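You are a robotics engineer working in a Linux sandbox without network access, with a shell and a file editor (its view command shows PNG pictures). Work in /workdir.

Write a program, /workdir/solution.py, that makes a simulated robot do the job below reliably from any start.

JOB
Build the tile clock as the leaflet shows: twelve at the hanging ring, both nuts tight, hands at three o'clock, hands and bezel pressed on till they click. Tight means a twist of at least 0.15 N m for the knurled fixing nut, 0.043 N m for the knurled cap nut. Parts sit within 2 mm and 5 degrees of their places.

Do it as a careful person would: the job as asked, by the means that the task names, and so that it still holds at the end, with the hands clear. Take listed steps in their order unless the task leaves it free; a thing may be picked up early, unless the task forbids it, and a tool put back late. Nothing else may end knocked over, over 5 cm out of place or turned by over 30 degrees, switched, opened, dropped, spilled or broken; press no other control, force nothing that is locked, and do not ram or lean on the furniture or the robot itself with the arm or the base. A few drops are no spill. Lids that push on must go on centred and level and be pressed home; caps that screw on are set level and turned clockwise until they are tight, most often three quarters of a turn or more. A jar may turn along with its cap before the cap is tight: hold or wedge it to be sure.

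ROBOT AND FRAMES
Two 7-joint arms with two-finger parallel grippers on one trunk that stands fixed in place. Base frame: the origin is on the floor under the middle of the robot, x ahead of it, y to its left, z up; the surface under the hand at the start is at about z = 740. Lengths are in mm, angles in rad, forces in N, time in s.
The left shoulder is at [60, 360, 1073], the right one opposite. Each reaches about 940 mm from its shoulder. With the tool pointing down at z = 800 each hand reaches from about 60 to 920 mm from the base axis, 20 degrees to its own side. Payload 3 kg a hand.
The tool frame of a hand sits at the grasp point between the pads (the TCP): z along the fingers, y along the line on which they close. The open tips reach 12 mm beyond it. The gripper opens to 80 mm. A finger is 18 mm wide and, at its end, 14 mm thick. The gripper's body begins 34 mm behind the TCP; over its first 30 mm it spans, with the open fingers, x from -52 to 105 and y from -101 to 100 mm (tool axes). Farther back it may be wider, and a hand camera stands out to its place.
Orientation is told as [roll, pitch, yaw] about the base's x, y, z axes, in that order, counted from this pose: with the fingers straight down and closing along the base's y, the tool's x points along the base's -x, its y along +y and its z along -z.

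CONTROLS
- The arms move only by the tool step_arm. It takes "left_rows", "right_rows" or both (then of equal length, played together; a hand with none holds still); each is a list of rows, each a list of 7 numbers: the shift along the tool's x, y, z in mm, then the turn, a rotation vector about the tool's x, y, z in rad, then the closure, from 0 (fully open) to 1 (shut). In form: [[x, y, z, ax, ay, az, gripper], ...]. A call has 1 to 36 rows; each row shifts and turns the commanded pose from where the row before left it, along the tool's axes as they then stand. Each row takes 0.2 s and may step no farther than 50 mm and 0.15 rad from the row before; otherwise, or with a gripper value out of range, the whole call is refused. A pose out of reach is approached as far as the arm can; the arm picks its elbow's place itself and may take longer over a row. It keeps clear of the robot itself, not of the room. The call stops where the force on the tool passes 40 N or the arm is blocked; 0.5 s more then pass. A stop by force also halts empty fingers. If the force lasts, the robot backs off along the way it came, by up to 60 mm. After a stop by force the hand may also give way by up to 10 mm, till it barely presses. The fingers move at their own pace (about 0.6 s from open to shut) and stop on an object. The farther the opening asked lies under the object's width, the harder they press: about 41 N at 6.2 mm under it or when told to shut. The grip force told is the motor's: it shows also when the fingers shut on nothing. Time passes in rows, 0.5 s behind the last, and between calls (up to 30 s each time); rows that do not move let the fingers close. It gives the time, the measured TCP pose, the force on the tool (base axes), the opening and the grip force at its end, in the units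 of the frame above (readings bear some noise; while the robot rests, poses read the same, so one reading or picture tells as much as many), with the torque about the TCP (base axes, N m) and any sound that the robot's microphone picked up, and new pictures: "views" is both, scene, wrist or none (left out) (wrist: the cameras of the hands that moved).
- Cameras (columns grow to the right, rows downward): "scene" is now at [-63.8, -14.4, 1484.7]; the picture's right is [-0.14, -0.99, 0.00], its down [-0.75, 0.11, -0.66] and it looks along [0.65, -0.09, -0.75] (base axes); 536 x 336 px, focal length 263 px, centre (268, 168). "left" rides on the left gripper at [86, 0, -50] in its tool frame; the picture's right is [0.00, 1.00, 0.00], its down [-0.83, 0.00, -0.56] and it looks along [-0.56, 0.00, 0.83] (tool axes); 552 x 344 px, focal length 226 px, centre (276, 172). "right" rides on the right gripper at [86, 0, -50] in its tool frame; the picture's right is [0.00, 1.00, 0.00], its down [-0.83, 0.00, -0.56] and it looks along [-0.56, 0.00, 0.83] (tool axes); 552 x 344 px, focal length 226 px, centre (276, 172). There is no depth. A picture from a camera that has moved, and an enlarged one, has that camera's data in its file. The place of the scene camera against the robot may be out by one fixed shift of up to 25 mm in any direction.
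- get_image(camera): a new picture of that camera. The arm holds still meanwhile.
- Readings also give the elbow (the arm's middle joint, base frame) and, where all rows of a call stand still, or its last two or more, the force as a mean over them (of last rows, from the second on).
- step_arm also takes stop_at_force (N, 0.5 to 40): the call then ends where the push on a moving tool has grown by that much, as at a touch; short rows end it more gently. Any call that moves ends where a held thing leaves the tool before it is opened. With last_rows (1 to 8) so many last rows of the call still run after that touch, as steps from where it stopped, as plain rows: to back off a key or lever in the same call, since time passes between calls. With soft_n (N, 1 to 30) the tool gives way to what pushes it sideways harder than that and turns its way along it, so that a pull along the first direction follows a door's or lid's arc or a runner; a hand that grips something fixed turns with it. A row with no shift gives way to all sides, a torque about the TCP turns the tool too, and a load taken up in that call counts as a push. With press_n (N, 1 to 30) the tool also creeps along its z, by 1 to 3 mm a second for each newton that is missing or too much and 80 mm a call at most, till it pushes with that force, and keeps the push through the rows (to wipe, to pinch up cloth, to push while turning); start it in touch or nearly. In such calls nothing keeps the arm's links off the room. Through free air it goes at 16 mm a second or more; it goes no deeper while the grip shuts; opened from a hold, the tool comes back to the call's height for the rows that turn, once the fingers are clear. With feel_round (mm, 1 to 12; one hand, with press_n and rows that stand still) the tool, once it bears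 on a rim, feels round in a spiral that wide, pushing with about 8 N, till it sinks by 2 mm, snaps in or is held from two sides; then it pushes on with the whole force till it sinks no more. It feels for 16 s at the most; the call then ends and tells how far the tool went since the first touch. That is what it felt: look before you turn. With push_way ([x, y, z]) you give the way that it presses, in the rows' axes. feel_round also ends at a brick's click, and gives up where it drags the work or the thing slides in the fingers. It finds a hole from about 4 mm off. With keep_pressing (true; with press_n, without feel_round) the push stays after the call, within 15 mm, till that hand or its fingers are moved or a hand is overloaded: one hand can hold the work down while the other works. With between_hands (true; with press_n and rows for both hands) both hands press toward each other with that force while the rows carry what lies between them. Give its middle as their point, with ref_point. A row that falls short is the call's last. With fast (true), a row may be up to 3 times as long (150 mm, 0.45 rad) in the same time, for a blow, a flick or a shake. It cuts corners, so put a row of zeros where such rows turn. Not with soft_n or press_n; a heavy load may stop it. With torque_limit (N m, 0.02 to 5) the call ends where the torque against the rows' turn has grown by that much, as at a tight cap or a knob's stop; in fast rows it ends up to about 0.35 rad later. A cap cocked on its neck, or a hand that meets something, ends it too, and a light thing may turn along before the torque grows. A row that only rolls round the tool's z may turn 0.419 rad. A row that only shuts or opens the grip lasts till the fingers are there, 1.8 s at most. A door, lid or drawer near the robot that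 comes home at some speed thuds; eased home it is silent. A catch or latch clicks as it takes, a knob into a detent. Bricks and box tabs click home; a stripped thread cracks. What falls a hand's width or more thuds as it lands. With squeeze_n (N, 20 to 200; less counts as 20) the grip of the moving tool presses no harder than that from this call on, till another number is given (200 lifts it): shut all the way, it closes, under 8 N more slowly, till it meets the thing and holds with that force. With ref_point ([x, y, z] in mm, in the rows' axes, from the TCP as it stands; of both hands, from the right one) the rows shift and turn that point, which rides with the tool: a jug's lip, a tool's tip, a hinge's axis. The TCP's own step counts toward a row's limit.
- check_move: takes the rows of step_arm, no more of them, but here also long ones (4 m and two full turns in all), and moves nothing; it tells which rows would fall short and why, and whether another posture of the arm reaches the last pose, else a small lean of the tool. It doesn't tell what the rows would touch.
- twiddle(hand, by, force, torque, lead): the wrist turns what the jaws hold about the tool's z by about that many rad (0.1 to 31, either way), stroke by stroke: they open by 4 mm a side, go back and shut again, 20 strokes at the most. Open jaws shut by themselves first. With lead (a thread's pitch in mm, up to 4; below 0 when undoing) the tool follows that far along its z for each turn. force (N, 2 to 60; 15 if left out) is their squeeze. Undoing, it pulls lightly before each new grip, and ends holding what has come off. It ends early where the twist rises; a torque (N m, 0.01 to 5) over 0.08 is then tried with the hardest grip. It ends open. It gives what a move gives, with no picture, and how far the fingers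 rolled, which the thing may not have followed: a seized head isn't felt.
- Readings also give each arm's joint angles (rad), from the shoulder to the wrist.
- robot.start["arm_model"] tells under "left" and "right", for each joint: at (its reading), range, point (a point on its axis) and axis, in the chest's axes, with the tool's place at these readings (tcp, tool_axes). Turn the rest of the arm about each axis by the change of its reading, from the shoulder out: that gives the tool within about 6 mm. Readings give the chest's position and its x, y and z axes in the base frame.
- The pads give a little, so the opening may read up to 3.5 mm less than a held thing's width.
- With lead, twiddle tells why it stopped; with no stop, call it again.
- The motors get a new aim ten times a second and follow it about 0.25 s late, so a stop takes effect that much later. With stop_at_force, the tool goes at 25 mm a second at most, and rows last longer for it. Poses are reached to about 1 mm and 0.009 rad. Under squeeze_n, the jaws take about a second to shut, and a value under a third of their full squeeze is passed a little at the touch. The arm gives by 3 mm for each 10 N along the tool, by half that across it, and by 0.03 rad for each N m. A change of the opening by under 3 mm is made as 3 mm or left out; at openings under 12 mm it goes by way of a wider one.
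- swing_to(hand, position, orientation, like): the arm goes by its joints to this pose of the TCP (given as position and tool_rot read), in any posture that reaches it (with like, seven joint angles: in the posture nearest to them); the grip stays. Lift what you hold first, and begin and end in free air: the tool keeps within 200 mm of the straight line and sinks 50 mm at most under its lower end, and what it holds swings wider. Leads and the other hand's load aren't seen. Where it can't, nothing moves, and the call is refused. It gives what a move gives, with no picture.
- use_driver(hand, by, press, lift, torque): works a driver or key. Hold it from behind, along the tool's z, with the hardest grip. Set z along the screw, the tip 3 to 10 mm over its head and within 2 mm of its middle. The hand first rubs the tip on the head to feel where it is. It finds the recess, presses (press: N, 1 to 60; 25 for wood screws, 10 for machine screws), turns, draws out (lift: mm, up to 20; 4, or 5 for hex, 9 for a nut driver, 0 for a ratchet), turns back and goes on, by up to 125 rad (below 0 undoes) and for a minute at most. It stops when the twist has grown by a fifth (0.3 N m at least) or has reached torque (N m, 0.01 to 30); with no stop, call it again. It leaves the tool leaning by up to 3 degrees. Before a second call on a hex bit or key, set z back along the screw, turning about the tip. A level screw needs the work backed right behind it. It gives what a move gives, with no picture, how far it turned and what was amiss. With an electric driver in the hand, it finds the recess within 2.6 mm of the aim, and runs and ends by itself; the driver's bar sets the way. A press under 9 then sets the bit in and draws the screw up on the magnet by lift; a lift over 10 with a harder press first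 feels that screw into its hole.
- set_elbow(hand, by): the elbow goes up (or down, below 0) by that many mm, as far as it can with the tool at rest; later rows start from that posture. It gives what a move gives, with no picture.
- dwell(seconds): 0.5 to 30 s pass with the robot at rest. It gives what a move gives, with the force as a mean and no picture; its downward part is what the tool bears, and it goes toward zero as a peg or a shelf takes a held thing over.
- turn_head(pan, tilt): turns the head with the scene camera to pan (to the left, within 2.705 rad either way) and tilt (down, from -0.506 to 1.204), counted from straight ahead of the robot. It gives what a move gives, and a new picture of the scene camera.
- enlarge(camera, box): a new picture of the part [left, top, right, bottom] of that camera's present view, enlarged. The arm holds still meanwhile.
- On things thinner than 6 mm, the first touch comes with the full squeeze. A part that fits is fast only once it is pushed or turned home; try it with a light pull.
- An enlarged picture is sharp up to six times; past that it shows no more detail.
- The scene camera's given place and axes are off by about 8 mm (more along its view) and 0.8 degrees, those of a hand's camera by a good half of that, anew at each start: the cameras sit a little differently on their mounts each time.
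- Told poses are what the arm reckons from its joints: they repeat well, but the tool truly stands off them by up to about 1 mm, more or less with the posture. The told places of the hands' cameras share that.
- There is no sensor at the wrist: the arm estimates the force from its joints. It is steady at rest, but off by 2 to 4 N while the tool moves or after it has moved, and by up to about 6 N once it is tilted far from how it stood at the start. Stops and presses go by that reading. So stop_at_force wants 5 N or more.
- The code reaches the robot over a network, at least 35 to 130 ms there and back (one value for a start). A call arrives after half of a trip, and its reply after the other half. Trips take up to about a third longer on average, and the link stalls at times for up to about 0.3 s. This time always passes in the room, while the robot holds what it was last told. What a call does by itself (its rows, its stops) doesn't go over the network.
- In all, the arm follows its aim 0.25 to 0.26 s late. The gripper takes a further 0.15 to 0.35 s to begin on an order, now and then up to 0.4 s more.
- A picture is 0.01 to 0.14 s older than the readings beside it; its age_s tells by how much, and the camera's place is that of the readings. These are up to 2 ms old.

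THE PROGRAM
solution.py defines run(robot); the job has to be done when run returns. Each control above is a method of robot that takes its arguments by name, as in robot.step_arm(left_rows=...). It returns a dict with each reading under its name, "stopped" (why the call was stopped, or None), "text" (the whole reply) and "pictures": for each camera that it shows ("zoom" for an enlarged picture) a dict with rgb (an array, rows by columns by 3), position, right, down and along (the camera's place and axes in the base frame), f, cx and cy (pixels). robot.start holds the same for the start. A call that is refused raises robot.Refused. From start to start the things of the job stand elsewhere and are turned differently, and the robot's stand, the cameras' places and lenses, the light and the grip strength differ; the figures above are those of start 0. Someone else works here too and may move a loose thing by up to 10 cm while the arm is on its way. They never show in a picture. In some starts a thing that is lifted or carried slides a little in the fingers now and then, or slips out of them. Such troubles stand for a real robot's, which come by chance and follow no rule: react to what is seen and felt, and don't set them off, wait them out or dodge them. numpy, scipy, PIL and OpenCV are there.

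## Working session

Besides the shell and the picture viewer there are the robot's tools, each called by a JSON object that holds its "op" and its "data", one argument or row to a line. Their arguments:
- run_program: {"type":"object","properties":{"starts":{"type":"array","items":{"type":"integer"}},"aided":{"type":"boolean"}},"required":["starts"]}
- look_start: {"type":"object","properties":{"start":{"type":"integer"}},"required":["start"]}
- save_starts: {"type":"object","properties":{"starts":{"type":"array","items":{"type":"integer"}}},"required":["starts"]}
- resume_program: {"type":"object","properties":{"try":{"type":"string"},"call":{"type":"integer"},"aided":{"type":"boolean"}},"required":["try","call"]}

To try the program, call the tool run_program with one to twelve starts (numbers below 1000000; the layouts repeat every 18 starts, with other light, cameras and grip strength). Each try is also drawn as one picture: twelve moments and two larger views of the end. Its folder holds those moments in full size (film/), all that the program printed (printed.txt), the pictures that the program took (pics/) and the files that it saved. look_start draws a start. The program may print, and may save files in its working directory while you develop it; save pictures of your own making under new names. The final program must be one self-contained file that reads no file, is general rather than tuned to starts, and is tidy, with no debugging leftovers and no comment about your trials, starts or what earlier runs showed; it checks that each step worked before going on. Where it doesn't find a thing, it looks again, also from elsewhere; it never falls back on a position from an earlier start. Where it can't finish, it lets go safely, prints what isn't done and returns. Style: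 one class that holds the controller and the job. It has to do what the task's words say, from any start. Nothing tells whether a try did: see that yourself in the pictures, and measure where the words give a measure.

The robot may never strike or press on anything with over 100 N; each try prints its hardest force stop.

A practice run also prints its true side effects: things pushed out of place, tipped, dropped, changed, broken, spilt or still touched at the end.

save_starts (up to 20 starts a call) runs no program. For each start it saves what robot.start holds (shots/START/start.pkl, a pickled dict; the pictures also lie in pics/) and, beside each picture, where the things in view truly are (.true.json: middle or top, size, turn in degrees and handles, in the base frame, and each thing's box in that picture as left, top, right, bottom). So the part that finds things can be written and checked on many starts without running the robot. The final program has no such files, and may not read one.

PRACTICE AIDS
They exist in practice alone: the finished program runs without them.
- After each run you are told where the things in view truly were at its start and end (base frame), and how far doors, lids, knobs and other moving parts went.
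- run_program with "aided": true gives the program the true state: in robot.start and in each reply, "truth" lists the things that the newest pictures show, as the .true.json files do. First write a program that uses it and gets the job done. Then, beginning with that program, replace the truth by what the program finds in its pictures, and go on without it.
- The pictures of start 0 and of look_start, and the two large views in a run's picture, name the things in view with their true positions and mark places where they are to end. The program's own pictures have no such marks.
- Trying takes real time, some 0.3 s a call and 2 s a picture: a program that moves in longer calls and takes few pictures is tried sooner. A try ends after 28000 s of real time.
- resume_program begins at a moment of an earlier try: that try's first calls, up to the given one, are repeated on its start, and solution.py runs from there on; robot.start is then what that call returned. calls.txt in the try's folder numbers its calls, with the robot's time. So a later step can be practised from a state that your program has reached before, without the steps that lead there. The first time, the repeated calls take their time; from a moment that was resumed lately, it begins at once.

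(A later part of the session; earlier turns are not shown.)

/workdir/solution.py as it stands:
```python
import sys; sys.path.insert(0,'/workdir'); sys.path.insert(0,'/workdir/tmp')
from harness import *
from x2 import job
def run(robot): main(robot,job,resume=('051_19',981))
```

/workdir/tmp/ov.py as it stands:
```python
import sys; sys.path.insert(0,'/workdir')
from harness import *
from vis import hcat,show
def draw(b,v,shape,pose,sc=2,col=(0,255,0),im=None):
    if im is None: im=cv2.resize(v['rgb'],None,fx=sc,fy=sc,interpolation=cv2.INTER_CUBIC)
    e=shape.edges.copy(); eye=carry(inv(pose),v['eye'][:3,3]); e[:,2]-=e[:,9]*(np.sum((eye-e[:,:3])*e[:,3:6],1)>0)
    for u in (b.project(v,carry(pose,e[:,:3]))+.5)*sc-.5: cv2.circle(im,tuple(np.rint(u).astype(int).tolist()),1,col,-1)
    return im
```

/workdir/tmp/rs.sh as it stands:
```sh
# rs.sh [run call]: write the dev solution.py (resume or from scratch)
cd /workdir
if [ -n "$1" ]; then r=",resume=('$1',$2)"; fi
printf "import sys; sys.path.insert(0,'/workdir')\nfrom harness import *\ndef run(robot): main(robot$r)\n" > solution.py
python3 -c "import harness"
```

```bash
cd /workdir && sed -n 900,1340p clock.py
```

```text
        if spot is None:
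            raise RuntimeError(f"there is nowhere to push the {name}")
        start, riders, flat = level(self.places[name]), self.riders(name), name != "case"
        around, opening = self.obstacles([name, *riders]), 0 if flat else 24
        near = self.obstacles([name]) if flat else around
        options = []
        for hand, (rank, handle), yaw, lean in product(HANDS, enumerate(THINGS[name].handles), turns(16), (0, 0.15, 0.3)):
            touch = frame(*handle) @ upright(0, 0, 0, yaw, lean) @ frame(-9 * (lean > 0 and flat), 0, -FINGERTIP)
            options.append((self.strain(hand, start @ touch, opening, near) + lean + (rank > 0)
                            + self.strain(hand, spot @ touch, opening, around), hand, touch))
        strain, hand, touch = min(options, key=lambda option: option[0])
        if strain == np.inf:
            raise RuntimeError(f"no hand gets at the {name}")
        self.use(hand)
        self.jaws(opening)
        self.travel(at_height(start @ touch, self.table + HOVER))
        pose = self.glance(name)[1]
        if self.lower(frame(z=-4 * flat) @ level(pose) @ touch) > 7:
            raise RuntimeError(f"something is in the way over the {name}")
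        self.jaws(0)
        shift = frame(*(spot[:2, 3] - pose[:2, 3]))
        self.places.update({other: shift @ self.places[other] for other in [name, *riders] if other in self.places})
        self.go(self.tool(), self.tool(), shift @ self.tool(), step=6, **({"press_n": 12} if flat else {}))
        self.jaws(opening)
        self.rise()
        self.glance(name)

    def glance(self, name):
        """Checks from where the hand is that a thing lies where it was last seen; gives the picture and its pose."""
        if name == "case":
            return self.track_case(), self.places[name]
        view = self.look_at(name, self.places[name], 15)
        share, pose = self.spot(view, name, self.places[name], 15)
        if share < 0.5 or self.identify(view, name, pose) != name:
            raise RuntimeError(f"the {name} is not where it was")
        self.note(name, pose)
        return view, pose

    def note(self, name, pose):
        if name == "board":
            parts = self.riders(name) if name in self.places else ON_BOARD
            self.places.update({part: pose @ THINGS[part].rest for part in parts})
        self.places[name] = at_height(pose, max(pose[2, 3], self.table - 1))

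    def spare_reach(self, case):
        """How much reach is left at the farthest of the work that remains on a case at some pose."""
        spare = [self.reach(self.nearer_hand(self.places["board"]), case @ upright(0, 0, 25))]
        spare += [max(self.reach(hand, case @ THINGS[name].seat @ THINGS[name].grips[0]) for hand in HANDS)
                  for name in NUMERALS if name not in self.fitted]
        return min(spare)

    def draw_case_near(self):
        if self.spare_reach(self.places["case"]) < 3:
            self.slide("case", self.slide_goal("case", lambda spot: 0 if self.spare_reach(spot) > 15 else np.inf, 200))

    def draw_case_from(self, name):
        """Draws the case away from a part that lies by its edge, if there is room; tells whether it did."""
        case, place = self.places["case"], self.places[name]
        if not 50 < apart(place, case) < 170:
            return False

        def strain(spot):
            gain = (spot - case)[:2, 3] @ (case - place)[:2, 3] / apart(place, case)
            return max(50 - gain, 0) / 8 if gain > 15 and self.spare_reach(spot) > 5 else np.inf

        del self.places[name]
        try:
            spot = self.slide_goal("case", strain, 90)
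            if spot is not None:
                self.slide("case", spot)
        finally:
            self.places[name] = at_height(level(place), self.table)
        return spot is not None

    def free_spots(self, name):
        room = self.room(name)
        spots = [frame(x, y, self.table) for x in range(340, 700, 60) for y in range(-360, 200, 60)]
        return [spot @ frame(yaw=yaw) for spot in spots if room(spot) > 40 and apart(spot, self.places["case"]) > 110
                for yaw in (turns(1) if THINGS[name].round else turns(8))]

    def bring(self, name):
        """Gets a part to where one hand can both take and fit it: by pushing it or by setting it down elsewhere."""
        pose, seat, case = self.places[name], self.seat(name), self.places["case"]
        if name in self.riders("board"):
            rest = THINGS[name].rest
            self.slide("board", self.slide_goal("board", lambda spot: self.plan(name, spot @ rest, seat).strain, 40))
        elif self.plan(name, pose, pose).strain == np.inf:
            on_dial = apart(pose, case) < 95
            if not on_dial and (tilt(pose) > 0.1 or name not in NUMERALS) and self.draw_case_from(name):
                self.seek(name)
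                return
            self.slide(name, self.slide_goal(name, lambda spot: np.inf if on_dial and apart(spot, case) > 72 else min(
                self.plan(name, spot, seat).strain, self.plan(name, spot, spot).strain + 3), 160))
        else:
            plans = [(self.plan(name, pose, spot), self.plan(name, spot, seat)) for spot in self.free_spots(name)]
            first, second = min(plans, key=lambda pair: pair[0].strain + pair[1].strain)
            if first.strain + second.strain == np.inf:
                raise RuntimeError(f"there is nowhere to set the {name} down")
            self.use(first.hand)
            self.pick(name, first.grip)
            self.set_down(first.end)

    def set_down(self, pose):
        goal = pose @ inv(self.held)
        self.convey(goal)
        self.lower(frame(z=-2) @ goal)
        self.release()
        self.rise()

    def holds(self, name):
        return abs(self.opening() - THINGS[name].width + 1) < 3

    def pick(self, name, grip):
        part, pose = THINGS[name], self.places[name]
        self.jaws(part.width + 10)
        self.travel(at_height(resting(pose) @ grip, self.table + HOVER))
        high, pose = self.glance(name)
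        if self.lower(frame(z=part.rise) @ resting(pose) @ grip) > 3:
            raise RuntimeError(f"something is in the way over the {name}")
        low = self.look_at(name, pose, 4)
        turn = 0.001 if part.round else 0.03
        share, pose = surest([self.fit([high, low], part, pose, (2, 0.4, 0.005, turn), (1.5, 0.7)),
                              self.fit([high, low], part, pose, (4, 4, 0.03, turn))], 0.1)
        if share < 0.4:
            raise RuntimeError(f"the {name} is not where it was")
        self.places[name] = pose = resting(pose)
        shallower = len(self.balked) % 2 * min(2, part.top + FINGERTIP - grip[2, 3] - 2.5)
        goal = self.off_table(frame(z=shallower) @ pose @ grip)
        short = self.lower(goal)
        if short < (5.5 if name == "bezel" else 3):
            self.settle(frame(z=short * (short > 1.5)) @ goal)
            self.jaws(0)
        if not self.holds(name):
            self.balked.append(goal)
            raise RuntimeError(f"the fingers do not get hold of the {name}")
        self.load, self.held = name, inv(self.tool()) @ pose
        self.held[1, 3] = inv(grip)[1, 3]
        if name == "bezel":  # the jaws square its wall up
            self.held = inv(frame(z=self.tool()[2, 3] - (pose @ grip)[2, 3]) @ grip)
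        self.go(frame(z=part.rise) @ self.tool(), step=8)

    def check_load(self):
        """Measures how the part sits in the fingers now: it may have slid down, and a clock hand may have turned."""
        part = THINGS[self.load]
        if not self.holds(self.load):
            raise RuntimeError(f"the {self.load} is out of the fingers")
        if self.load == "bezel":
            return
        view = self.look_at(self.load, frame(z=-2) @ self.tool() @ self.held, 8)
        pose, slack = view["tool"] @ self.held, (0.4, 3, 0.01, 0.001 if part.round else 0.03)
        turned = (0, -0.13, 0.13, -0.26, 0.26) if self.load in POINTERS else (0,)
        fits = [self.fit([view], part, frame(z=-drop) @ pose @ frame(yaw=yaw), slack, (2, 1, 0.6))
                for drop in (0, 3, 6) for yaw in turned]
        if max(share for share, _ in fits) < 0.4:
            fits.append(self.spot(view, self.load, pose, 10, astray=True))
        share, pose = surest(fits, 0.06)
        if share > 0.4:
            self.held = inv(view["tool"]) @ pose

    def fit_on_seat(self, view, name, seat):
        """The lowest good fit of a part on or over its seat; a clock hand goes by its blade, which may be turned."""
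        part = THINGS[name]
        shape, yaws = part, [0]
        if name in NUMERALS:
            shape = thing(np.vstack([TILE_FACE, part.marks]), GREY, part.yaws)
        elif name in POINTERS:
            shape, yaws = thing(part.edges[part.edges[:, 0] > 12], COLOUR, part.yaws), np.linspace(-0.7, 0.7, 21)
        slack, spans = ((0.4, 2, 0.01), (2, 1, 0.6)) if name in ON_BOARD else ((2, 1, 0.02), (4, 2, 1, 0.6))
        fits = [self.fit([view], shape, seat @ frame(z=lift, yaw=yaw), (*slack, 0.001 if part.round else 0.05), spans)
                for lift in np.arange(0, part.entry + 1, 3) for yaw in yaws]
        return surest([(share * (name in POINTERS or self.identify(view, name, pose) == name), pose)
                       for share, pose in fits], 0.27 * (name in NUMERALS))

    def release(self):
        self.jaws(THINGS[self.load].width + 7)
        self.places[self.load] = self.tool() @ self.held
        self.load = None

    def offer(self, seat):
        """Lowers the held part toward a seat in the case until it bears there or on its catch."""
        part = THINGS[self.load]

        def gap():
            return (self.tool() @ self.held)[2, 3] - (self.places["case"] @ seat)[2, 3]

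        for attempt in range(3):
            self.convey(self.places["case"] @ seat @ inv(self.held))
            self.track_case()
            self.check_load()
            above = self.places["case"] @ frame(z=part.entry + 1.5) @ seat @ inv(self.held)
            if self.lower(above) < 6:
                self.settle(above, self.held[:3, 3])
                self.sink(gap() + 2)
            if gap() > part.drop:
                self.check_load()
            if part.drop < gap() < part.entry + 3:
                self.stay(4, press_n=8, feel_round=2 + attempt)
            if gap() < part.drop:
                return
        raise RuntimeError(f"the {self.load} does not go in")

    def measure(self, name, least):
        """Looks for a part on its seat or above it; tells whether the least share of its edges show, and notes its pose."""
        part, margin = THINGS[name], 6
        self.rise()
        if name in POINTERS:
            self.jaws(80)
            least, margin = 0.55, 15
        self.track_case()
        seat = self.seat(name)
        view = self.look(np.vstack([carry(frame(z=lift) @ seat, part.edges[:, :3]) for lift in (0, part.entry)]), margin)
        share, pose = self.fit_on_seat(view, name, seat)
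        if share > least:
            self.places[name] = pose
        return share > least

    def askew(self, name):
        """How far a part was last seen turned from its seat."""
        return 0 if THINGS[name].round else heading(inv(self.seat(name)) @ self.places[name])

    def sits(self, name, height):
        """Whether a part was last seen true to its seat, and no higher above it than given; a loose hand may be turned."""
        off = inv(self.seat(name)) @ self.places[name]
        return (apart(off, frame()) < 1.8 and -3 < off[2, 3] < height + 1.8 and tilt(off) < (0.018 if name == "bezel" else 0.04)
                and (abs(self.askew(name)) < 0.08 or name in POINTERS and not self.snapped))

    def confirm(self, name, height):
        if not (self.measure(name, 0.4) and self.sits(name, height)):
            raise RuntimeError(f"the {name} does not sit right")

    def screw(self, name):
        """Runs a nut down the whole of its thread, then turns it on with a firm grip until the fingers slip on it."""
        part, thread, seat = THINGS[name], THINGS[name].thread, self.seat(name)
        lead, start = thread.pitch / (2 * np.pi), min(self.places[name][2, 3] - seat[2, 3], part.catch)

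        def take_up(height):
            yaw = self.bearing(self.hand, seat) - SIDE[self.hand] * np.pi / 4 + 1.2
            goal = upright(*seat[:2, 3], seat[2, 3] + max(height, 0) + part.grips[0][2, 3], yaw)
            if self.tool()[2, 3] > goal[2, 3] + 20:
                self.travel(at_height(goal, self.table + HOVER))
                self.lower(goal)
            self.go(goal, step=10)
            self.settle(goal)

        self.jaws(part.width + 10)
        rolled = 0.0
        for _ in range(8):
            take_up(start - lead * rolled)
            reply = self.act("twiddle", hand=self.hand, by=7.4, lead=thread.pitch, force=thread.squeeze, torque=thread.torque)
            self.closure[self.hand] = 1 - self.opening() / 80
            rolled += reply["fingers rolled"]
            if reply["stopped"] and rolled > part.catch / lead - 2:
                break
        for _ in range(3):
            take_up(0)
            self.jaws(0, thread.last_squeeze)
            gripped = self.holds(name)
            self.play([[0, 0, 0, 0, 0, 0.14]] * 18)
            self.jaws(part.width + 10)
        if not gripped or rolled < part.catch / lead - 2 and start > part.catch - 1:
            raise RuntimeError(f"the {name} has not run down its thread")

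    def touches(self, name):
        """Where and how wide the fingertips bear on a part to push it straight down: on both sides of the spindle."""
        top = frame(*carry(self.seat(name), (0, 0, THINGS[name].top + FINGERTIP)))
        if name != "bezel":
            return {self.hand: top @ upright(0, 0, 0, heading(self.seat(name) @ self.grip_for(name)))}, 8.5
        around = self.obstacles([name, "case", *self.fitted])
        pairs = [{hand: top @ frame(yaw=yaw) @ upright(0, 95 * SIDE[hand], 0, -SIDE[hand] * np.pi / 2) for hand in HANDS}
                 for yaw in np.linspace(-0.5, 0.5, 11)]
        return min(pairs, key=lambda pair: sum(self.strain(hand, pair[hand], 0, around) for hand in HANDS)), 0

    def grip_for(self, name):
        return min(THINGS[name].grips, key=lambda grip: abs(self.wrist_turn(self.hand, self.seat(name) @ grip)))

    def press(self, name):
        """Pushes a part down harder and harder until it snaps home."""
        touches, opening = self.touches(name)
        for self.hand in sorted(touches, key=lambda hand: hand != self.hand):
            touch = touches[self.hand]
            clear = frame(z=THINGS[name].entry + 2) @ touch
            self.jaws(opening)
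            self.travel(at_height(touch, self.table + HOVER))
            self.lower(clear)
            self.settle(clear)
            self.lower(touch)
        for force in (12, 18, 24, 30):
            if not self.snapped:
                self.act("step_arm", press_n=force, **{hand + "_rows": [[0] * 6 + [self.closure[hand]]] * 6 for hand in touches})
        self.rise()
        self.use(self.hand)
        if not self.snapped:
            raise RuntimeError(f"the {name} has not snapped home")

    def fetch(self, name):
        """Takes a part to its seat and lets it go there."""
        self.draw_case_near()
        for _ in range(3):
            plan = self.plan(name, self.places[name], self.seat(name))
            if plan.strain < np.inf:
                break
            self.bring(name)
        else:
            raise RuntimeError(f"no hand can both take and fit the {name}")
        seat = inv(self.places["case"]) @ plan.end
        self.use(plan.hand)
        self.pick(name, plan.grip)
        self.offer(seat)
        self.release()

    def true_up(self, name):
        """Shifts a ring that lies a little off its seat across, between jaws that close on where its wall belongs."""
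        part = THINGS[name]
        dx, dy = (inv(self.places["case"]) @ self.places[name])[:2, 3]
        touches = [frame(yaw=np.arctan2(dy, dx) + side) @ upright(95, 0, FINGERTIP + 11.5, yaw)
                   for side in turns(2) for yaw in (-np.pi / 2, np.pi / 2)]
        around, opening = self.obstacles([name, "case", *self.fitted]), part.width + 20
        hand, touch = min(product(HANDS, touches),
                          key=lambda option: self.strain(option[0], self.seat(name) @ option[1], opening, around))
        self.use(hand)
        self.jaws(opening)
        self.travel(at_height(self.seat(name) @ touch, self.table + HOVER))
        self.track_case()
        if self.lower(self.seat(name) @ touch) > 3:
            raise RuntimeError(f"something is in the way over the {name}")
        self.settle(self.seat(name) @ touch)
        self.jaws(part.width + 0.7)
        self.jaws(opening)

    def aim(self, name):
        """Turns a clock hand that lies loose on the spindle to its hour, by the hub; once pressed home it is fast."""
        part = THINGS[name]
        for tolerance in (0.02, 0.025, 0.03, 0.035):
            if abs(self.askew(name)) < tolerance:
                return
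            goal = self.seat(name) @ frame(z=part.catch + 0.8) @ self.grip_for(name)
            start = goal @ frame(yaw=-self.askew(name))
            self.jaws(part.width + 10)
            self.travel(at_height(start, self.table + HOVER))
            self.lower(start)
            self.settle(start)
            self.jaws(0, 20)
            self.go(self.tool() @ inv(start) @ goal)
            self.jaws(part.width + 10)
            self.confirm(name, part.catch)
        raise RuntimeError(f"the {name} does not point at its hour")

    def install(self, name):
        part = THINGS[name]
        if not self.snapped and not self.sits(name, part.catch):
            if name == "bezel" and apart(self.places[name], self.seat(name)) < 6:
                self.true_up(name)
            else:
                self.fetch(name)
            self.confirm(name, part.catch)
        if hasattr(part, "thread"):
            self.screw(name)
        elif part.catch and not self.snapped:
            if name in POINTERS:
                self.aim(name)
            self.press(name)
        if part.catch:
            self.confirm(name, 0)
        self.fitted[name] = inv(self.places["case"]) @ self.places.pop(name)

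    # ---------------------------------------------------------------- the job

    def let_go(self):
        """Frees the working hand, setting down what it still holds, and lifts both hands."""
        if self.stay(4):
            self.stay(4)
        if self.load and self.opening() > 3:
            spot = min(self.free_spots(self.load), key=lambda spot: apart(spot, self.tool()))
            self.set_down(frame(*spot[:3, 3], heading(self.tool() @ self.held)))
        elif self.load:
            source, pose = self.places[self.load], self.tool() @ self.held
            back = (source - pose)[:2, 3] * min(30 / (apart(source, pose) + 1), 1)  # it fell before the arm stopped
            self.places[self.load], self.load = frame(*back) @ pose, None
        self.jaws(min(self.opening() + 7, 80))
        for self.hand in (OTHER[self.hand], self.hand):
            self.rise()

    def recover(self, name):
        """After a mishap: finds the case and the part afresh."""
        self.let_go()
        if name in ON_BOARD:
            self.seek("board")
        self.seek("case")
        if name in self.places and apart(self.places[name], self.seat(name)) < 20:
            self.travel(self.viewpoint(self.seat(name), 0, 0, 90, 130))
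            if self.measure(name, 0.5 if name in ON_BOARD else 0.68):
                return
        self.seek(name)

    def survey(self):
        if "case" in self.find(["case", "leaflet"]):
            raise RuntimeError("the case is nowhere to be seen")
        for hand in HANDS[::-1]:
            self.use(hand)
            self.calibrate()
        self.find(["leaflet", "wall", "board", "bezel", *NUMERALS])
        self.surveyed = True

    def complete(self, name):
        """Tries a step until it is done or the attempts are used up; tells whether it is done."""
        self.snapped, self.balked = False, []
        for self.attempt in range(ATTEMPTS):
            try:
                if not self.surveyed:
                    self.survey()
                if self.attempt or name not in self.places:
                    self.recover(name)
                self.install(name)
                return True
            except Exception as trouble:
                print(f"{name}: {trouble}")
        return False

    def withdraw(self):
        for step in (self.let_go, self.park, lambda: self.use(self.hand)):
            try:
                step()
            except Exception as trouble:
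                print(f"withdrawing: {trouble}")

    def build(self):
        for name in STEPS:
            if name not in self.fitted and not self.complete(name):
                break
        self.withdraw()
        undone = [name for name in STEPS if name not in self.fitted]
        print("Not done: " + ", ".join(undone) if undone else "The clock is built.")


def run(robot):
    ClockBuilder(robot).build()
```

```bash
cd /workdir && cat harness.py && cat tmp/st.sh tmp/f.sh tmp/seg.sh && cat tmp/fin.py
```

```text
"""dev harness: traces ClockBuilder, saves state per call and views"""
import sys,os,time,pickle,traceback,functools,importlib,json
sys.path.insert(0,'/workdir')
import clock
from clock import *
np.set_printoptions(precision=2,suppress=True,linewidth=200)
def u6(P):
    x=untwist(P); x[3:]=np.degrees(x[3:]); return x
def p6(P):
    if P[2,2]<0: P=P@FINGERS_DOWN
    t=np.degrees(untwist(inv(level(P))@P)[3:5])
    return '(%.1f %.1f %.1f|%.1f|%.1f %.1f)'%(*P[:3,3],np.degrees(heading(P)),*t)
def fmt(a):
    if isinstance(a,np.ndarray) and a.shape==(4,4): return p6(a)
    if isinstance(a,(float,np.floating)): return '%.2f'%a
    if isinstance(a,dict): return 'v%s'%a['id'] if 'id' in a else '{..}'
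    if isinstance(a,(list,tuple)): return '['+' '.join(map(fmt,a[:20]))+']'
    if isinstance(a,SimpleNamespace): return next((k for k,v in THINGS.items() if v is a),'shape')
    if isinstance(a,np.ndarray): return str(a) if a.size<7 else 'arr'
    return str(a)
STATE=('lens','mount','closure','hand','table','snaps','places','fitted','load','held')
QUIET={'fit_on_seat','off_table','act','tool','opening','shoulder','bearing','wrist_turn','reach','obstacles','clearance','strain','between','play','stay','move','go','look','look_at','covered','project','sample','search','match','misses','softened','dial','viewpoint','fit_case','use','park','rise','jaws','ground','holding','seat','riders','room','note','spare_reach','free_spots','draw_case_near','everything','posture','swing','nearer_hand','landmark','askew','grounded','holds','grip_for','touches','complete'}
class Traced(ClockBuilder):
    def __init__(self,robot,resume=None):
        self.calls=0; self.depth=0; self.views=[]; self.t0=time.time(); self.states={}
        if resume:
            d,n=resume; d=rundir(d)
            S=pickle.load(open(f'/workdir/runs/{d}/states.pkl','rb'))
            robot.start=dict(robot.start); robot.start['pictures']=S['lens']
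        ClockBuilder.__init__(self,robot)
        if resume:
            self.__dict__.update(pickle.loads(S[n])); self.calls=n
            self.surveyed='board' in self.places; self.balked=[]; self.attempt=0
            if 'table' in self.__dict__: t=self.__dict__.pop('table'); self.heights={'left':t,'right':t+1}
    def say(self,*a): print(' '*self.depth+' '.join(map(fmt,a)))
    def act(self,control,**args):
        self.states[self.calls]=pickle.dumps({k:v for k,v in self.__dict__.items() if k not in ('robot','now','lens','views','states','calls','depth','t0')})
        r=ClockBuilder.act(self,control,**args); self.calls+=1
        extra={k:v for k,v in args.items() if k not in('left_rows','right_rows','box','camera','hand','squeeze_n')}
        if r.get('stopped') or r.get('heard') or control=='twiddle' or 'press_n' in extra:
            self.say(f'#{self.calls}',control,str(extra),self.tool(),'F',str(self.now[self.hand+'_contact_force']),'w',self.opening(),'|',str(r.get('stopped'))[:110].replace('stopped in ',''),'| heard',r.get('heard'),r.get('fingers rolled',''))
        return r
    def look(self,*a,**k):
        v=ClockBuilder.look(self,*a,**k); v['id']=len(self.views); v['call']=self.calls
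        self.views.append({**{k:x for k,x in v.items() if k!='pixels'},'mask':np.packbits(np.isnan(v['pixels'][...,0])),'hand':self.hand,'opening':self.opening()}); return v
    def save(self):
        self.states[self.calls]=pickle.dumps({k:v for k,v in self.__dict__.items() if k not in ('robot','now','lens','views','states','calls','depth','t0')})
        pickle.dump({**self.states,'lens':self.lens},open('states.pkl','wb'))
        pickle.dump([{**v,'rgb':cv2.imencode('.png',v['rgb'])[1]} for v in self.views],open('views.pkl','wb'))
def traced(name):
    f=getattr(ClockBuilder,name)
    @functools.wraps(f)
    def g(self,*a,**k):
        leaf=name in('fit','identify','sits','lower','settle','plan','travel')
        if not leaf and name not in('spot','spot_case'): self.say(f'#{self.calls} t{self.now["clock"]:.0f} r{time.time()-self.t0:.0f}',self.hand[0].upper(),name,*a)
        self.depth+=1
        try: r=f(self,*a,**k)
        except Exception as e:
            if not getattr(e,'told',0):
                self.say('!!',name,e,self.tool(),str(self.now[self.hand+'_joint angles']),'' if type(e) is RuntimeError else 'BUG? '+repr(e)+str([(f.name,f.lineno) for f in traceback.extract_tb(e.__traceback__)][-4:])); e.told=1
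            raise
        finally: self.depth-=1
        if name=='fit': self.say('fit',a[0],a[1],r[0],r[1],'d',inv(a[2])@r[1])
        elif name in('settle','travel'): self.say(name,self.tool(),'err',str(self.tool()[:3,3]-a[0][:3,3]),'q',str(np.array(self.now[self.hand+'_joint angles'])))
        elif name=='plan':
            if sys._getframe(1).f_code.co_name=='fetch': self.say('plan',r.strain,r.hand,r.grip)
        elif name=='sits': self.say('sits',a[0],r,inv(self.seat(a[0]))@self.places[a[0]])
        elif name=='identify':
            if sys._getframe(1).f_code.co_name!='measure': self.say(name,a[0],r)
        elif leaf: self.say(name,*a[:1],'->',r)
        elif r is not None and not isinstance(r,dict) and name not in('spot','glance','spot_case'): self.say(' ->',r)
        if name in('pick','check_load'): self.say(' held',FINGERS_DOWN@self.held,'w',self.opening(),self.now[self.hand+'_grasp_force'])
        if name=='calibrate': self.say(' mount',str(u6(inv(CAMERA_MOUNT)@self.mount[self.hand])),self.places['case'])
        return r
    return g
for n,f in list(vars(ClockBuilder).items()):
    if callable(f) and not n.startswith('_') and n not in QUIET and not isinstance(f,staticmethod): setattr(Traced,n,traced(n))
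def inject(plan):
    '''plan: {name: fraction}; lets that part slip once, at that share of its carry to the case'''
    plan=dict(plan); go=ClockBuilder.go
    def faulty(self,*goals,**o):
        if self.load in plan and sys._getframe(1).f_code.co_name=='convey' and len(goals)>4:
            f=plan.pop(self.load); poses=[self.tool()]
            k=max(1,int(f*len(goals))) if f<=1 else next((i for i,g in enumerate(goals) if apart(g,self.places['case'])<f),len(goals)-2)
            for g in goals[:k+2]: poses+=self.between(poses[-1],g,25)
            poses=poses[:37]; rows=[[*map(float,untwist(inv(a)@b)),1.0] for a,b in zip(poses,poses[1:])]
            for r in rows[-4:]: r[6]=1-(THINGS[self.load].width+4)/80
            self.act('step_arm',**{self.hand+'_rows':rows}); self.say('INJECT',self.load,self.tool()@self.held); self.jaws(0)
            raise RuntimeError('the held thing left the tool (injected)')
        return go(self,*goals,**o)
    Traced.go=faulty
def main(robot,job=lambda b:b.build(),resume=None):
    out=sys.stdout; sys.stdout=open('log.txt','w',buffering=1)
    b=Traced(robot,resume)
    try: job(b)
    except Exception as e: print('EXC',repr(e),[(f.name,f.lineno) for f in traceback.extract_tb(e.__traceback__) if 'harness' not in f.filename])
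    finally:
        b.save(); print('END calls',b.calls,'views',len(b.views),'real',round(time.time()-b.t0),'fitted',len(b.fitted))
        sys.stdout=out; print('fitted',len(b.fitted),'calls',b.calls,'real',round(time.time()-b.t0))
def rundir(run):
    if '_' in run and 'start' not in run: run=run.replace('_','_start')
    L=sorted(os.listdir('/workdir/runs'))
    return run if run in L else [x for x in L if x.startswith(run)][-1]
def load(run):
    d=rundir(run)
    V=pickle.load(open(f'/workdir/runs/{d}/views.pkl','rb'))
    for v in V: v['rgb']=cv2.imdecode(v['rgb'],1)
    return V,pickle.load(open(f'/workdir/runs/{d}/states.pkl','rb'))
def full(v):
    m=np.unpackbits(v['mask'])[:v['rgb'].shape[0]*v['rgb'].shape[1]].reshape(v['rgb'].shape[:2])
    return {**v,'pixels':np.where(m[...,None],np.nan,gaussian_filter(v['rgb'].astype(float),(.9,.9,0)))}
def offline(S,call):
    b=ClockBuilder.__new__(ClockBuilder); b.__dict__.update(pickle.loads(S[call])); return b
def stress(robot,tiles=6,others=7):
    rng=np.random.default_rng(int(abs(sum(robot.start['left_position'])*10)))
    plan={n:rng.uniform(60,140) for n in rng.permutation(NUMERALS)[:tiles]}
    plan.update({n:rng.uniform(.25,.95) for n in rng.permutation(STEPS[12:])[:others]})
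    inject(plan); clock.ATTEMPTS=5
    def job(b):
        bad=0
        for name in STEPS:
            if name not in b.fitted and not b.complete(name):
                print('GAVE UP:',name); bad+=1
                if name not in NUMERALS or bad>1: break
        b.withdraw()
    main(robot,job)
# stress summary: per injected/troubled step the list of troubles
for d in $(ls -d /workdir/runs/${1}* | sort -V); do echo "== $(basename $d)"
awk '{if(match($0,/#[0-9]+/)) c=substr($0,RSTART,RLENGTH)} /BUG/{print "   BUG " c " " substr($0,1,250)} /^GAVE UP/{printf " => GAVE UP"; next} /^[A-Za-z ]+: /&&!/^Not done/{split($0,a,": "); m=substr($0,length(a[1])+3); gsub(/the /,"",m); gsub(a[1] " ","",m); if(m~/injected/){p=a[1]; first=c; fresh=1; next}; if(m~/left tool/)m="SLIP"; if(a[1]!=q){printf "\n  %s%s:",a[1],(a[1]==p?"*":""); q=a[1]}; printf " %s %s;",c,substr(m,1,42)}' $d/log.txt; echo; done
f () 
{ 
    bash tmp/seg.sh $1 $2 $3 125 | grep -v 'let_go\|seek\|scan\|look_round\|^->\|case\| shape \|recover\|board\|slide_goal\|install\|sits' | awk '/^fit/{if($3==p&&$2==v)next; p=$3; v=$2} {print}' | head -${4:-40}
}
# seg.sh run fromcall tocall : detailed log between two call numbers
r=$(echo $1 | sed -E 's/_([0-9])/_start\1/'); d=/workdir/runs/$r; [ -d $d ] || d=$(ls -d /workdir/runs/${r}* | tail -1)
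awk -v a=$2 -v b=$3 '{if(match($0,/#[0-9]+/)) c=substr($0,RSTART+1,RLENGTH-1)+0} c>=a&&c<=b' $d/log.txt | grep -v 'travel (\|read v\|release\|fetch\|track_case$\|check_load$\|glance\|sink\|sweep_dial' | sed -e 's/ q \[.*//' -e 's/| row [0-9]* ([a-z]* hand): the force on the tool changed by as much as was asked.*| heard/|/' -e "s/step_arm {'stop_at_force': 7}/stop/" -e 's/^ *//' -e 's/ d (.*//' | uniq | cut -c1-${4:-140}
# fin.py run-prefix: hands' angles in the last view of the case, and a montage
import sys,glob; sys.path.insert(0,'/workdir'); sys.path.insert(0,'/workdir/tmp')
from harness import *
from vis import hcat,show
from ov import draw
ims=[]
for d in sorted(sum([glob.glob('/workdir/runs/%s*'%p) for p in sys.argv[1:]],[])):
    V,S=load(os.path.basename(d)); b=offline(S,max(k for k in S if k!='lens'))
    if 'cap nut' not in b.fitted: continue
    v=full(V[-2]); out=[]
    for n in POINTERS:
        sh,p=surest(b.fit([v],THINGS[n],b.seat(n)@frame(yaw=t),(.3,.5,.005,.05),(2,1,.6)) for t in np.arange(-.2,.21,.05))
        out.append('%s %.2f %.1f'%(n[:4],sh,np.degrees(heading(inv(b.seat(n))@p))))
    print(os.path.basename(d),out)
    im=draw(b,v,THINGS['hour hand'],b.seat('hour hand'),1); ims.append(cv2.resize(draw(b,v,THINGS['minute hand'],b.seat('minute hand'),1,im=im),(492,307),interpolation=cv2.INTER_AREA))
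ims=ims[-6:]
while len(ims)%3: ims.append(ims[0]*0)
show('/workdir/tmp/a.png',np.vstack([hcat(ims[i:i+3]) for i in range(0,len(ims),3)]))
```

```bash
cd /workdir && bash tmp/rs.sh 051_19 981 && cat solution.py
```

```text
import sys; sys.path.insert(0,'/workdir')
from harness import *
def run(robot): main(robot,resume=('051_19',981))
```

{"op": "resume_program", "data": {
  "try": "051_start19",
  "call": 981
}}

```text
start 19: the program ran to its end; ended at 1867 s after 239 calls; force stops 0; side effects: none; picture: runs/053_start19/film.png
truly, at the start (base frame, mm): round walnut clock case middle [646.0, -73.0, 770.0], turned -83.0 degrees; hour one tile middle [466.0, -128.0, 745.0], turned -72.0 degrees; hour two tile middle [447.0, -288.0, 745.0], turned -82.0 degrees; hour three tile middle [634.0, 131.0, 745.0], turned -96.0 degrees; hour four tile middle [650.0, -244.0, 745.0], turned -111.0 degrees; hour five tile middle [774.0, -377.0, 745.0], turned 84.0 degrees; hour six tile middle [723.0, 102.0, 745.0], turned -56.0 degrees; hour seven tile middle [741.0, -245.0, 745.0], turned -84.0 degrees; hour eight tile middle [781.0, 213.0, 745.0], turned -91.0 degrees; hour nine tile middle [643.0, -359.0, 745.0], turned 162.0 degrees; hour ten tile middle [462.0, 197.0, 745.0], turned -158.0 degrees; hour eleven tile middle [448.0, 40.0, 745.0], turned -88.0 degrees; hour twelve tile middle [595.0, 216.0, 745.0], turned -12.0 degrees; blue centre disc middle [513.0, 378.0, 760.0], turned -79.0 degrees; thick steel washer middle [517.0, 315.0, 758.0], turned -79.0 degrees; knurled fixing nut middle [564.0, 325.0, 757.0], turned -79.0 degrees
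truly, at the end (base frame, mm): round walnut clock case middle [645.0, -166.0, 770.0], turned -83.0 degrees; hour one tile middle [688.0, -194.0, 765.0], turned -114.0 degrees; hour two tile middle [668.0, -220.0, 765.0], turned -143.0 degrees; hour three tile middle [636.0, -232.0, 765.0], turned -173.0 degrees; hour four tile middle [603.0, -227.0, 765.0], turned 157.0 degrees; hour five tile middle [577.0, -207.0, 765.0], turned 128.0 degrees; hour six tile middle [565.0, -176.0, 765.0], turned 97.0 degrees; hour seven tile middle [570.0, -142.0, 765.0], turned 67.0 degrees; hour eight tile middle [590.0, -117.0, 765.0], turned 37.0 degrees; hour nine tile middle [621.0, -104.0, 765.0], turned 7.0 degrees; hour ten tile middle [654.0, -109.0, 765.0], turned -23.0 degrees; hour eleven tile middle [680.0, -129.0, 765.0], turned -53.0 degrees; hour twelve tile middle [693.0, -161.0, 765.0], turned -83.0 degrees; blue centre disc middle [629.0, -168.0, 768.0], turned -116.0 degrees; thick steel washer middle [629.0, -168.0, 773.0], turned -125.0 degrees; knurled fixing nut middle [629.0, -168.0, 778.0], turned -168.0 degrees
fitted 16 calls 1220 real 302
```

```bash
cd /workdir && bash tmp/seg.sh 053_19 981 1220 130 | grep -v '^fit' | head -90; python3 tmp/fin.py 053
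```

```text
#981 t1535 r0 R build
#981 t1535 r0 R install hour hand
sits hour hand True (-0.1 -0.4 1.5|-0.1|0.0 0.1)
#981 t1535 r0 R aim hour hand
#981 t1535 r0 R press hour hand
lower (629.5 -168.1 820.0|96.8|0.0 0.0) -> -0.17
settle (629.3 -167.8 820.0|96.8|0.3 -0.3) err [-0.19  0.34  0.03]
#988 stop (629.9 -167.8 803.2|96.8|0.0 0.4) F [-0.3, -0.4, -0.5] w 7.40 | None 
lower (629.5 -168.1 801.0|96.8|0.0 0.0) -> 2.23
#989 step_arm {'press_n': 12} (630.1 -167.7 802.9|96.8|-0.0 0.3) F [-5.8, -2.5, 12.1] w 7.40 | None | heard None 
#990 step_arm {'press_n': 18} (630.2 -167.7 802.7|96.8|-0.0 0.3) F [-7.8, -3.5, 17.9] w 7.80 | None | heard None 
#991 step_arm {'press_n': 24} (630.4 -167.8 801.9|96.8|-0.0 0.3) F [-10.3, -4.0, 22.7] w 8.20 | None | heard snap 
#992 t1550 r17 R confirm hour hand 0
#992 t1550 r17 R measure hour hand 0.40
-> True
sits hour hand False (-0.2 -0.1 0.9|-7.5|-0.0 0.1)
!! confirm the hour hand does not sit right (629.5 -168.1 839.9|96.8|-0.0 0.4) [0.319, 0.496, 0.005, 2.025, -0.016, 0.621, -1.353]
hour hand: the hour hand does not sit right
#996 t1553 r22 R recover hour hand
#996 t1553 r22 R let_go
#998 t1559 r25 R seek board
#998 t1559 r25 R look_round board (516.4 314.9 740.0|11.3|0.0 -0.2) False
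#1003 t1567 r29 L scan [board] False None
#1004 t1567 r29 L recognise board (517.7 316.0 740.1|11.5|0.0 0.0) False
identify v3 board
-> [board (516.9 314.8 740.4|11.2|-0.0 -0.3)]
-> []
#1005 t1567 r30 L pinpoint board
-> True
#1005 t1567 r30 L seek case
#1005 t1567 r30 L look_round case (629.6 -168.2 740.1|6.8|0.0 0.0) False
#1010 t1575 r34 R scan [case] False None
#1011 t1575 r35 R recognise case (628.3 -168.0 764.0|-0.0|0.0 0.0) False
identify v5 case
-> [case (629.3 -168.0 763.2|6.8|0.0 0.0)]
-> []
#1012 t1575 r36 R pinpoint case
-> True
#1013 t1578 r38 R measure hour hand 0.50
-> True
#1016 t1579 r43 R install hour hand
#1016 t1579 r43 R confirm hour hand 0
#1016 t1579 r43 R measure hour hand 0.40
-> True
sits hour hand False (0.3 0.0 0.5|-7.3|-0.1 0.2)
!! confirm the hour hand does not sit right (625.9 -169.2 863.1|18.6|0.1 0.2) [0.298, 0.442, 0.026, 2.042, -0.016, 0.661, 0.01] 
hour hand: the hour hand does not sit right
#1019 t1584 r50 R recover hour hand
#1019 t1584 r50 R let_go
#1021 t1590 r53 R seek board
#1021 t1590 r53 R look_round board (516.9 314.8 740.0|11.2|-0.0 -0.3) False
#1027 t1600 r57 L scan [board] False None
#1028 t1600 r58 L recognise board (517.9 315.0 740.1|11.5|0.0 0.0) False
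identify v11 board
-> [board (517.6 315.8 740.6|11.2|-0.0 -0.1)]
-> []
#1029 t1600 r59 L pinpoint board
-> True
#1029 t1600 r59 L seek case
#1029 t1600 r59 L look_round case (629.3 -168.1 740.1|6.7|0.0 0.0) False
#1035 t1609 r63 R scan [case] False None
#1036 t1609 r64 R recognise case (630.5 -168.4 764.0|-0.0|0.0 0.0) False
identify v13 case
-> [case (630.0 -168.1 763.4|6.8|0.0 0.0)]
-> []
#1037 t1609 r66 R pinpoint case
-> True
#1038 t1614 r68 R measure hour hand 0.50
-> True
#1041 t1614 r73 R install hour hand
#1041 t1614 r73 R confirm hour hand 0
#1041 t1614 r73 R measure hour hand 0.40
-> True
sits hour hand False (0.3 0.1 0.5|-7.3|-0.1 0.0)
!! confirm the hour hand does not sit right (626.2 -169.2 863.3|18.7|-0.1 -0.1) [0.346, 0.44, -0.021, 2.044, 0.012, 0.656, -0.009]
hour hand: the hour hand does not sit right
#1044 t1619 r80 R recover hour hand
#1044 t1619 r80 R let_go
#1046 t1626 r82 R seek board
#1046 t1626 r82 R look_round board (517.6 315.8 740.0|11.2|-0.0 -0.1) False
#1052 t1634 r87 L scan [board] False None
#1053 t1634 r87 L recognise board (518.9 315.4 740.1|11.5|0.0 0.0) False
identify v19 board
-> [board (516.9 314.1 740.4|11.2|-0.0 -0.2)]
-> []
#1054 t1634 r88 L pinpoint board
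-> True
#1054 t1634 r88 L seek case
#1054 t1634 r88 L look_round case (629.2 -167.9 740.1|6.7|0.0 0.0) False
#1060 t1645 r94 R scan [case] False NoneTraceback (most recent call last):
  File "/workdir/tmp/fin.py", line 18, in <module>
    show('/workdir/tmp/a.png',np.vstack([hcat(ims[i:i+3]) for i in range(0,len(ims),3)]))
                              ~~~~~~~~~^^^^^^^^^^^^^^^^^^^^^^^^^^^^^^^^^^^^^^^^^^^^^^^^^
    return _nx.concatenate(arrs, 0, dtype=dtype, casting=casting)
           ~~~~~~~~~~~~~~~^^^^^^^^^^^^^^^^^^^^^^^^^^^^^^^^^^^^^^^
ValueError: need at least one array to concatenate
```

```bash
cd /workdir && bash tmp/seg.sh 051_19 965 982 130 | grep -v '^fit' | head -30
```

```text
#967 t1507 r1944 R offer (-0.0 0.0 20.0|-90.0|0.0 0.0)
#967 t1507 r1944 R convey (629.1 -168.1 798.0|96.8|-0.3 -0.0)
held (0.1 -0.2 -13.1|-179.8|-0.3 -0.0) w 14.00 30.10
lower (629.3 -167.8 815.8|96.5|-0.3 -0.0) -> -1.54
settle (629.4 -168.1 815.7|96.6|-0.4 -0.1) err [ 0.08 -0.3  -0.14]
#974 stop (629.7 -167.8 802.1|96.6|-0.4 -0.1) F [-2.0, -0.2, 0.4] w 14.00 | None 
lower (629.4 -168.1 795.3|96.6|-0.4 -0.1) -> 6.76
#975 stop (629.6 -167.8 802.0|96.6|-0.4 -0.1) F [-1.5, -0.7, -0.2] w 14.00 | None 
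lower (629.7 -167.8 795.3|96.6|-0.4 -0.1) -> 6.66
held (0.3 -0.2 -13.1|-179.8|-0.3 0.1) w 14.00 30.20
#977 step_arm {'press_n': 8, 'feel_round': 2} (629.2 -167.1 797.0|95.8|-0.0 0.2) F [-2.9, -2.4, 0.8] w 13.70 | row 4 (right hand):
#978 t1534 r1999 R confirm hour hand 1
#978 t1534 r1999 R measure hour hand 0.40
-> True
sits hour hand True (-0.1 -0.4 1.5|-0.1|0.0 0.1)
#981 t1535 r2001 R press hour hand
lower (629.5 -168.1 820.0|96.8|0.0 0.0) -> -0.37
settle (629.9 -167.8 819.7|96.9|-0.2 -0.0) err [ 0.41  0.34 -0.27]
lower (629.5 -168.1 801.0|96.8|0.0 0.0) -> 1.93
```

```bash
cd /workdir && bash tmp/rs.sh 051_19 978
```

```text
(no output)
```

{"op": "resume_program", "data": {
  "try": "051_start19",
  "call": 978
}}

```text
start 19: the program ran to its end; ended at 2000 s after 206 calls; force stops 0; side effects: none; picture: runs/054_start19/film.png
truly, at the start (base frame, mm): round walnut clock case middle [646.0, -73.0, 770.0], turned -83.0 degrees; hour one tile middle [466.0, -128.0, 745.0], turned -72.0 degrees; hour two tile middle [447.0, -288.0, 745.0], turned -82.0 degrees; hour three tile middle [634.0, 131.0, 745.0], turned -96.0 degrees; hour four tile middle [650.0, -244.0, 745.0], turned -111.0 degrees; hour five tile middle [774.0, -377.0, 745.0], turned 84.0 degrees; hour six tile middle [723.0, 102.0, 745.0], turned -56.0 degrees; hour seven tile middle [741.0, -245.0, 745.0], turned -84.0 degrees; hour eight tile middle [781.0, 213.0, 745.0], turned -91.0 degrees; hour nine tile middle [643.0, -359.0, 745.0], turned 162.0 degrees; hour ten tile middle [462.0, 197.0, 745.0], turned -158.0 degrees; hour eleven tile middle [448.0, 40.0, 745.0], turned -88.0 degrees; hour twelve tile middle [595.0, 216.0, 745.0], turned -12.0 degrees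; blue centre disc middle [513.0, 378.0, 760.0], turned -79.0 degrees; thick steel washer middle [517.0, 315.0, 758.0], turned -79.0 degrees; knurled fixing nut middle [564.0, 325.0, 757.0], turned -79.0 degrees
truly, at the end (base frame, mm): round walnut clock case middle [643.0, -165.0, 770.0], turned -83.0 degrees; hour one tile middle [686.0, -192.0, 765.0], turned -113.0 degrees; hour two tile middle [666.0, -218.0, 765.0], turned -143.0 degrees; hour three tile middle [634.0, -231.0, 765.0], turned -173.0 degrees; hour four tile middle [602.0, -226.0, 765.0], turned 157.0 degrees; hour five tile middle [575.0, -205.0, 765.0], turned 127.0 degrees; hour six tile middle [563.0, -174.0, 765.0], turned 97.0 degrees; hour seven tile middle [568.0, -141.0, 765.0], turned 67.0 degrees; hour eight tile middle [588.0, -115.0, 765.0], turned 37.0 degrees; hour nine tile middle [619.0, -103.0, 765.0], turned 7.0 degrees; hour ten tile middle [652.0, -107.0, 765.0], turned -23.0 degrees; hour eleven tile middle [679.0, -128.0, 765.0], turned -53.0 degrees; hour twelve tile middle [691.0, -159.0, 765.0], turned -83.0 degrees; blue centre disc middle [627.0, -166.0, 768.0], turned -116.0 degrees; knurled fixing nut middle [627.0, -167.0, 778.0], turned -168.0 degrees; short spade hand middle [629.0, -187.0, 786.0], turned -84.0 degrees
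fitted 19 calls 1184 real 465
```

```bash
cd /workdir && bash tmp/seg.sh 054_19 978 1220 130 | grep -v '^fit' | head -120; python3 tmp/fin.py 054
```

```text
#978 t1534 r0 R build
#978 t1534 r0 R install hour hand
sits hour hand True (-0.8 -0.1 -0.4|-0.7|-0.3 -0.1)
#978 t1534 r0 R aim hour hand
#978 t1534 r0 R press hour hand
lower (629.6 -167.6 820.2|96.7|0.0 0.0) -> -0.01
settle (629.6 -167.2 819.9|96.5|0.1 0.0) err [ 0.01  0.42 -0.31]
lower (629.6 -167.6 801.2|96.7|0.0 0.0) -> 0.09
#989 step_arm {'press_n': 12} (630.3 -167.2 801.2|96.5|0.1 0.0) F [-5.1, -3.7, 11.6] w 14.00 | None | heard None 
#990 step_arm {'press_n': 18} (630.4 -167.1 801.2|96.5|0.0 0.0) F [-7.7, -4.8, 17.8] w 14.00 | None | heard None 
#991 step_arm {'press_n': 24} (630.4 -167.1 801.1|96.5|0.0 0.0) F [-10.2, -5.7, 24.2] w 14.00 | None | heard None 
#992 step_arm {'press_n': 30} (630.5 -167.1 801.0|96.5|0.0 0.0) F [-12.3, -6.5, 28.8] w 14.00 | None | heard None 
!! press the hour hand has not snapped home (630.1 -168.1 826.1|96.5|0.2 -0.0) [0.309, 0.527, 0.016, 2.018, -0.012, 0.6, -1.353] 
hour hand: the hour hand has not snapped home
#993 t1553 r27 R recover hour hand
#993 t1553 r27 R let_go
#996 t1557 r29 R seek board
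#996 t1557 r29 R look_round board (516.4 314.9 740.0|11.3|0.0 -0.2) False
#1001 t1565 r33 L scan [board] False None
#1002 t1565 r34 L recognise board (517.8 313.4 740.1|11.5|0.0 0.0) False
identify v1 board
-> [board (516.8 314.7 740.7|11.2|0.0 -0.3)]
-> []
#1003 t1565 r34 L pinpoint board
-> True
#1003 t1565 r34 L seek case
#1003 t1565 r34 L look_round case (629.6 -167.6 740.1|6.7|0.0 0.0) False
#1008 t1574 r39 R scan [case] False None
#1009 t1574 r39 R recognise case (628.5 -167.0 764.0|-0.0|0.0 0.0) False
identify v3 case
-> [case (629.4 -167.8 763.4|6.8|0.0 0.0)]
-> []
#1010 t1574 r41 R pinpoint case
-> True
#1011 t1577 r42 R measure hour hand 0.50
-> True
#1014 t1579 r46 R install hour hand
sits hour hand True (0.3 0.1 1.5|-5.6|-0.0 0.1)
#1014 t1579 r46 R aim hour hand
lower (629.3 -167.9 798.1|91.1|0.0 0.0) -> 0.70
settle (629.5 -167.7 797.8|91.1|-0.1 0.4) err [ 0.17  0.17 -0.3 ]
#1021 t1592 r56 R confirm hour hand 1
#1021 t1592 r56 R measure hour hand 0.40
-> True
sits hour hand True (-0.3 0.2 0.8|-0.8|-0.1 -0.1)
#1025 t1595 r62 R press hour hand
lower (629.7 -168.0 819.9|96.8|0.0 0.0) -> -0.35
settle (629.9 -167.7 819.8|96.7|0.2 0.3) err [ 0.18  0.33 -0.15]
#1030 stop (630.0 -168.5 803.2|96.7|0.1 -0.2) F [-1.5, -1.3, 1.0] w 8.20 | None 
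lower (629.7 -168.0 800.9|96.8|0.0 0.0) -> 2.25
#1031 step_arm {'press_n': 12} (630.1 -168.4 803.0|96.6|-0.1 -0.2) F [-3.3, -3.1, 10.7] w 8.20 | None | heard None 
#1032 step_arm {'press_n': 18} (630.1 -168.4 802.7|96.6|-0.1 -0.2) F [-5.9, -4.2, 17.3] w 8.20 | None | heard None 
#1033 step_arm {'press_n': 24} (630.0 -168.6 801.8|96.6|-0.1 -0.2) F [-8.3, -4.9, 23.2] w 8.20 | None | heard snap 
#1034 t1612 r78 R confirm hour hand 0
#1034 t1612 r78 R measure hour hand 0.40
-> True
sits hour hand True (-0.2 -0.1 -0.3|-0.8|-0.1 -0.0)
#1038 t1614 r83 R install minute hand
sits minute hand False (46.2 539.3 -29.7|4.4|0.0 -0.3)
plan 3.52 left (0.0 0.0 12.7|-0.0|0.0 0.0)
#1041 t1621 r87 L pick minute hand (0.0 0.0 12.7|-0.0|0.0 0.0)
identify v10 minute hand
lower (611.4 372.9 787.6|11.2|0.0 0.0) -> -0.01
lower (611.5 372.5 771.6|11.1|0.0 0.0) -> 0.26
settle (611.4 372.5 771.8|11.2|-0.4 0.2) err [-0.07  0.02  0.16]
held (-0.0 0.0 -13.0|-0.1|0.4 -0.1) w 13.70 30.30
#1051 t1634 r95 L offer (0.0 0.0 25.0|-0.0|0.0 0.0)
#1051 t1634 r95 L convey (629.6 -168.1 801.8|7.0|-0.4 0.1)
held (-0.0 0.2 -13.0|0.7|0.5 -0.1) w 13.70 29.90
lower (629.2 -167.9 815.3|6.3|-0.5 0.1) -> 0.14
settle (629.0 -167.4 815.2|6.4|-0.4 -0.0) err [-0.18  0.48 -0.06]
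#1059 stop (628.9 -167.5 813.6|6.4|-0.4 -0.0) F [1.0, 0.7, 0.6] w 13.70 | None 
lower (629.0 -167.4 799.8|6.4|-0.4 -0.0) -> 13.84
#1060 stop (628.9 -167.8 812.6|6.4|-0.4 -0.0) F [1.3, 0.2, 0.3] w 14.00 | None 
lower (628.9 -167.5 799.8|6.4|-0.4 -0.0) -> 12.84
#1061 stop (628.9 -167.9 812.4|6.4|-0.4 -0.0) F [0.9, -0.2, -0.6] w 14.00 | None 
lower (628.9 -167.8 799.8|6.4|-0.4 -0.0) -> 12.64
held (0.1 0.1 -12.9|16.8|0.6 -0.0) w 14.00 29.60
#1063 step_arm {'press_n': 8, 'feel_round': 2} (627.8 -167.5 804.1|6.5|-0.9 -0.7) F [0.4, 0.2, 2.5] w 14.00 | row 4 (left hand): i
#1064 t1657 r126 L confirm minute hand 1
#1064 t1657 r126 L measure minute hand 0.40
-> True
sits minute hand True (-0.1 0.0 0.8|-0.4|0.0 0.2)
#1068 t1659 r130 L aim minute hand
#1068 t1659 r130 L press minute hand
lower (628.3 -167.5 819.7|-173.1|0.0 0.0) -> 0.54
settle (628.5 -167.1 819.4|-173.1|-0.0 0.1) err [ 0.19  0.4  -0.26]
#1075 stop (628.9 -168.7 808.5|-173.1|-0.2 -0.3) F [1.5, 1.0, 1.2] w 8.20 | None 
lower (628.3 -167.5 805.7|-173.1|0.0 0.0) -> 2.84
#1076 step_arm {'press_n': 12} (629.1 -168.5 808.2|-173.1|0.1 -0.0) F [-0.3, 2.8, 11.3] w 8.20 | None | heard None 
#1077 step_arm {'press_n': 18} (629.0 -168.3 807.1|-173.1|0.1 -0.0) F [-2.5, 5.0, 15.0] w 8.20 | None | heard snap 
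#1078 t1679 r148 L confirm minute hand 0
#1078 t1679 r148 L measure minute hand 0.40
-> True
sits minute hand False (0.6 -0.2 5.2|-0.8|0.0 0.1)
!! confirm the minute hand does not sit right (628.3 -167.6 839.9|-173.1|-0.0 -0.2) [0.728, 1.03, 0.033, 1.058, -0.031, 1.056, -2.
minute hand: the minute hand does not sit right
#1082 t1682 r152 L recover minute hand
#1082 t1682 r152 L let_go
#1084 t1687 r155 L seek board
#1084 t1687 r155 L look_round board (516.8 314.7 740.1|11.2|0.0 -0.3) False
#1088 t1694 r158 L scan [board] False None
#1089 t1694 r159 L recognise board (518.0 313.6 740.1|11.5|0.0 0.0) False
identify v20 board
-> [board (516.4 314.9 740.4|11.2|0.0 -0.2)]
-> []
#1090 t1694 r160 L pinpoint board
-> True
#1090 t1694 r160 L seek case
#1090 t1694 r160 L look_round case (628.1 -167.5 740.1|6.8|0.0 0.0) False
#1095 t1700 r163 R scan [case] False None
#1096 t1700 r164 R recognise case (628.2 -168.2 764.0|-0.0|0.0 0.0) False
identify v22 case
-> [case (628.7 -167.5 763.3|6.7|0.0 0.0)]
-> []
#1097 t1700 r165 R pinpoint case
-> True
#1098 t1703 r167 R measure minute hand 0.50
-> True
#1101 t1704 r171 R install minute hand
054_start19 ['hour 0.57 -0.6', 'minu 0.57 -1.0']
```

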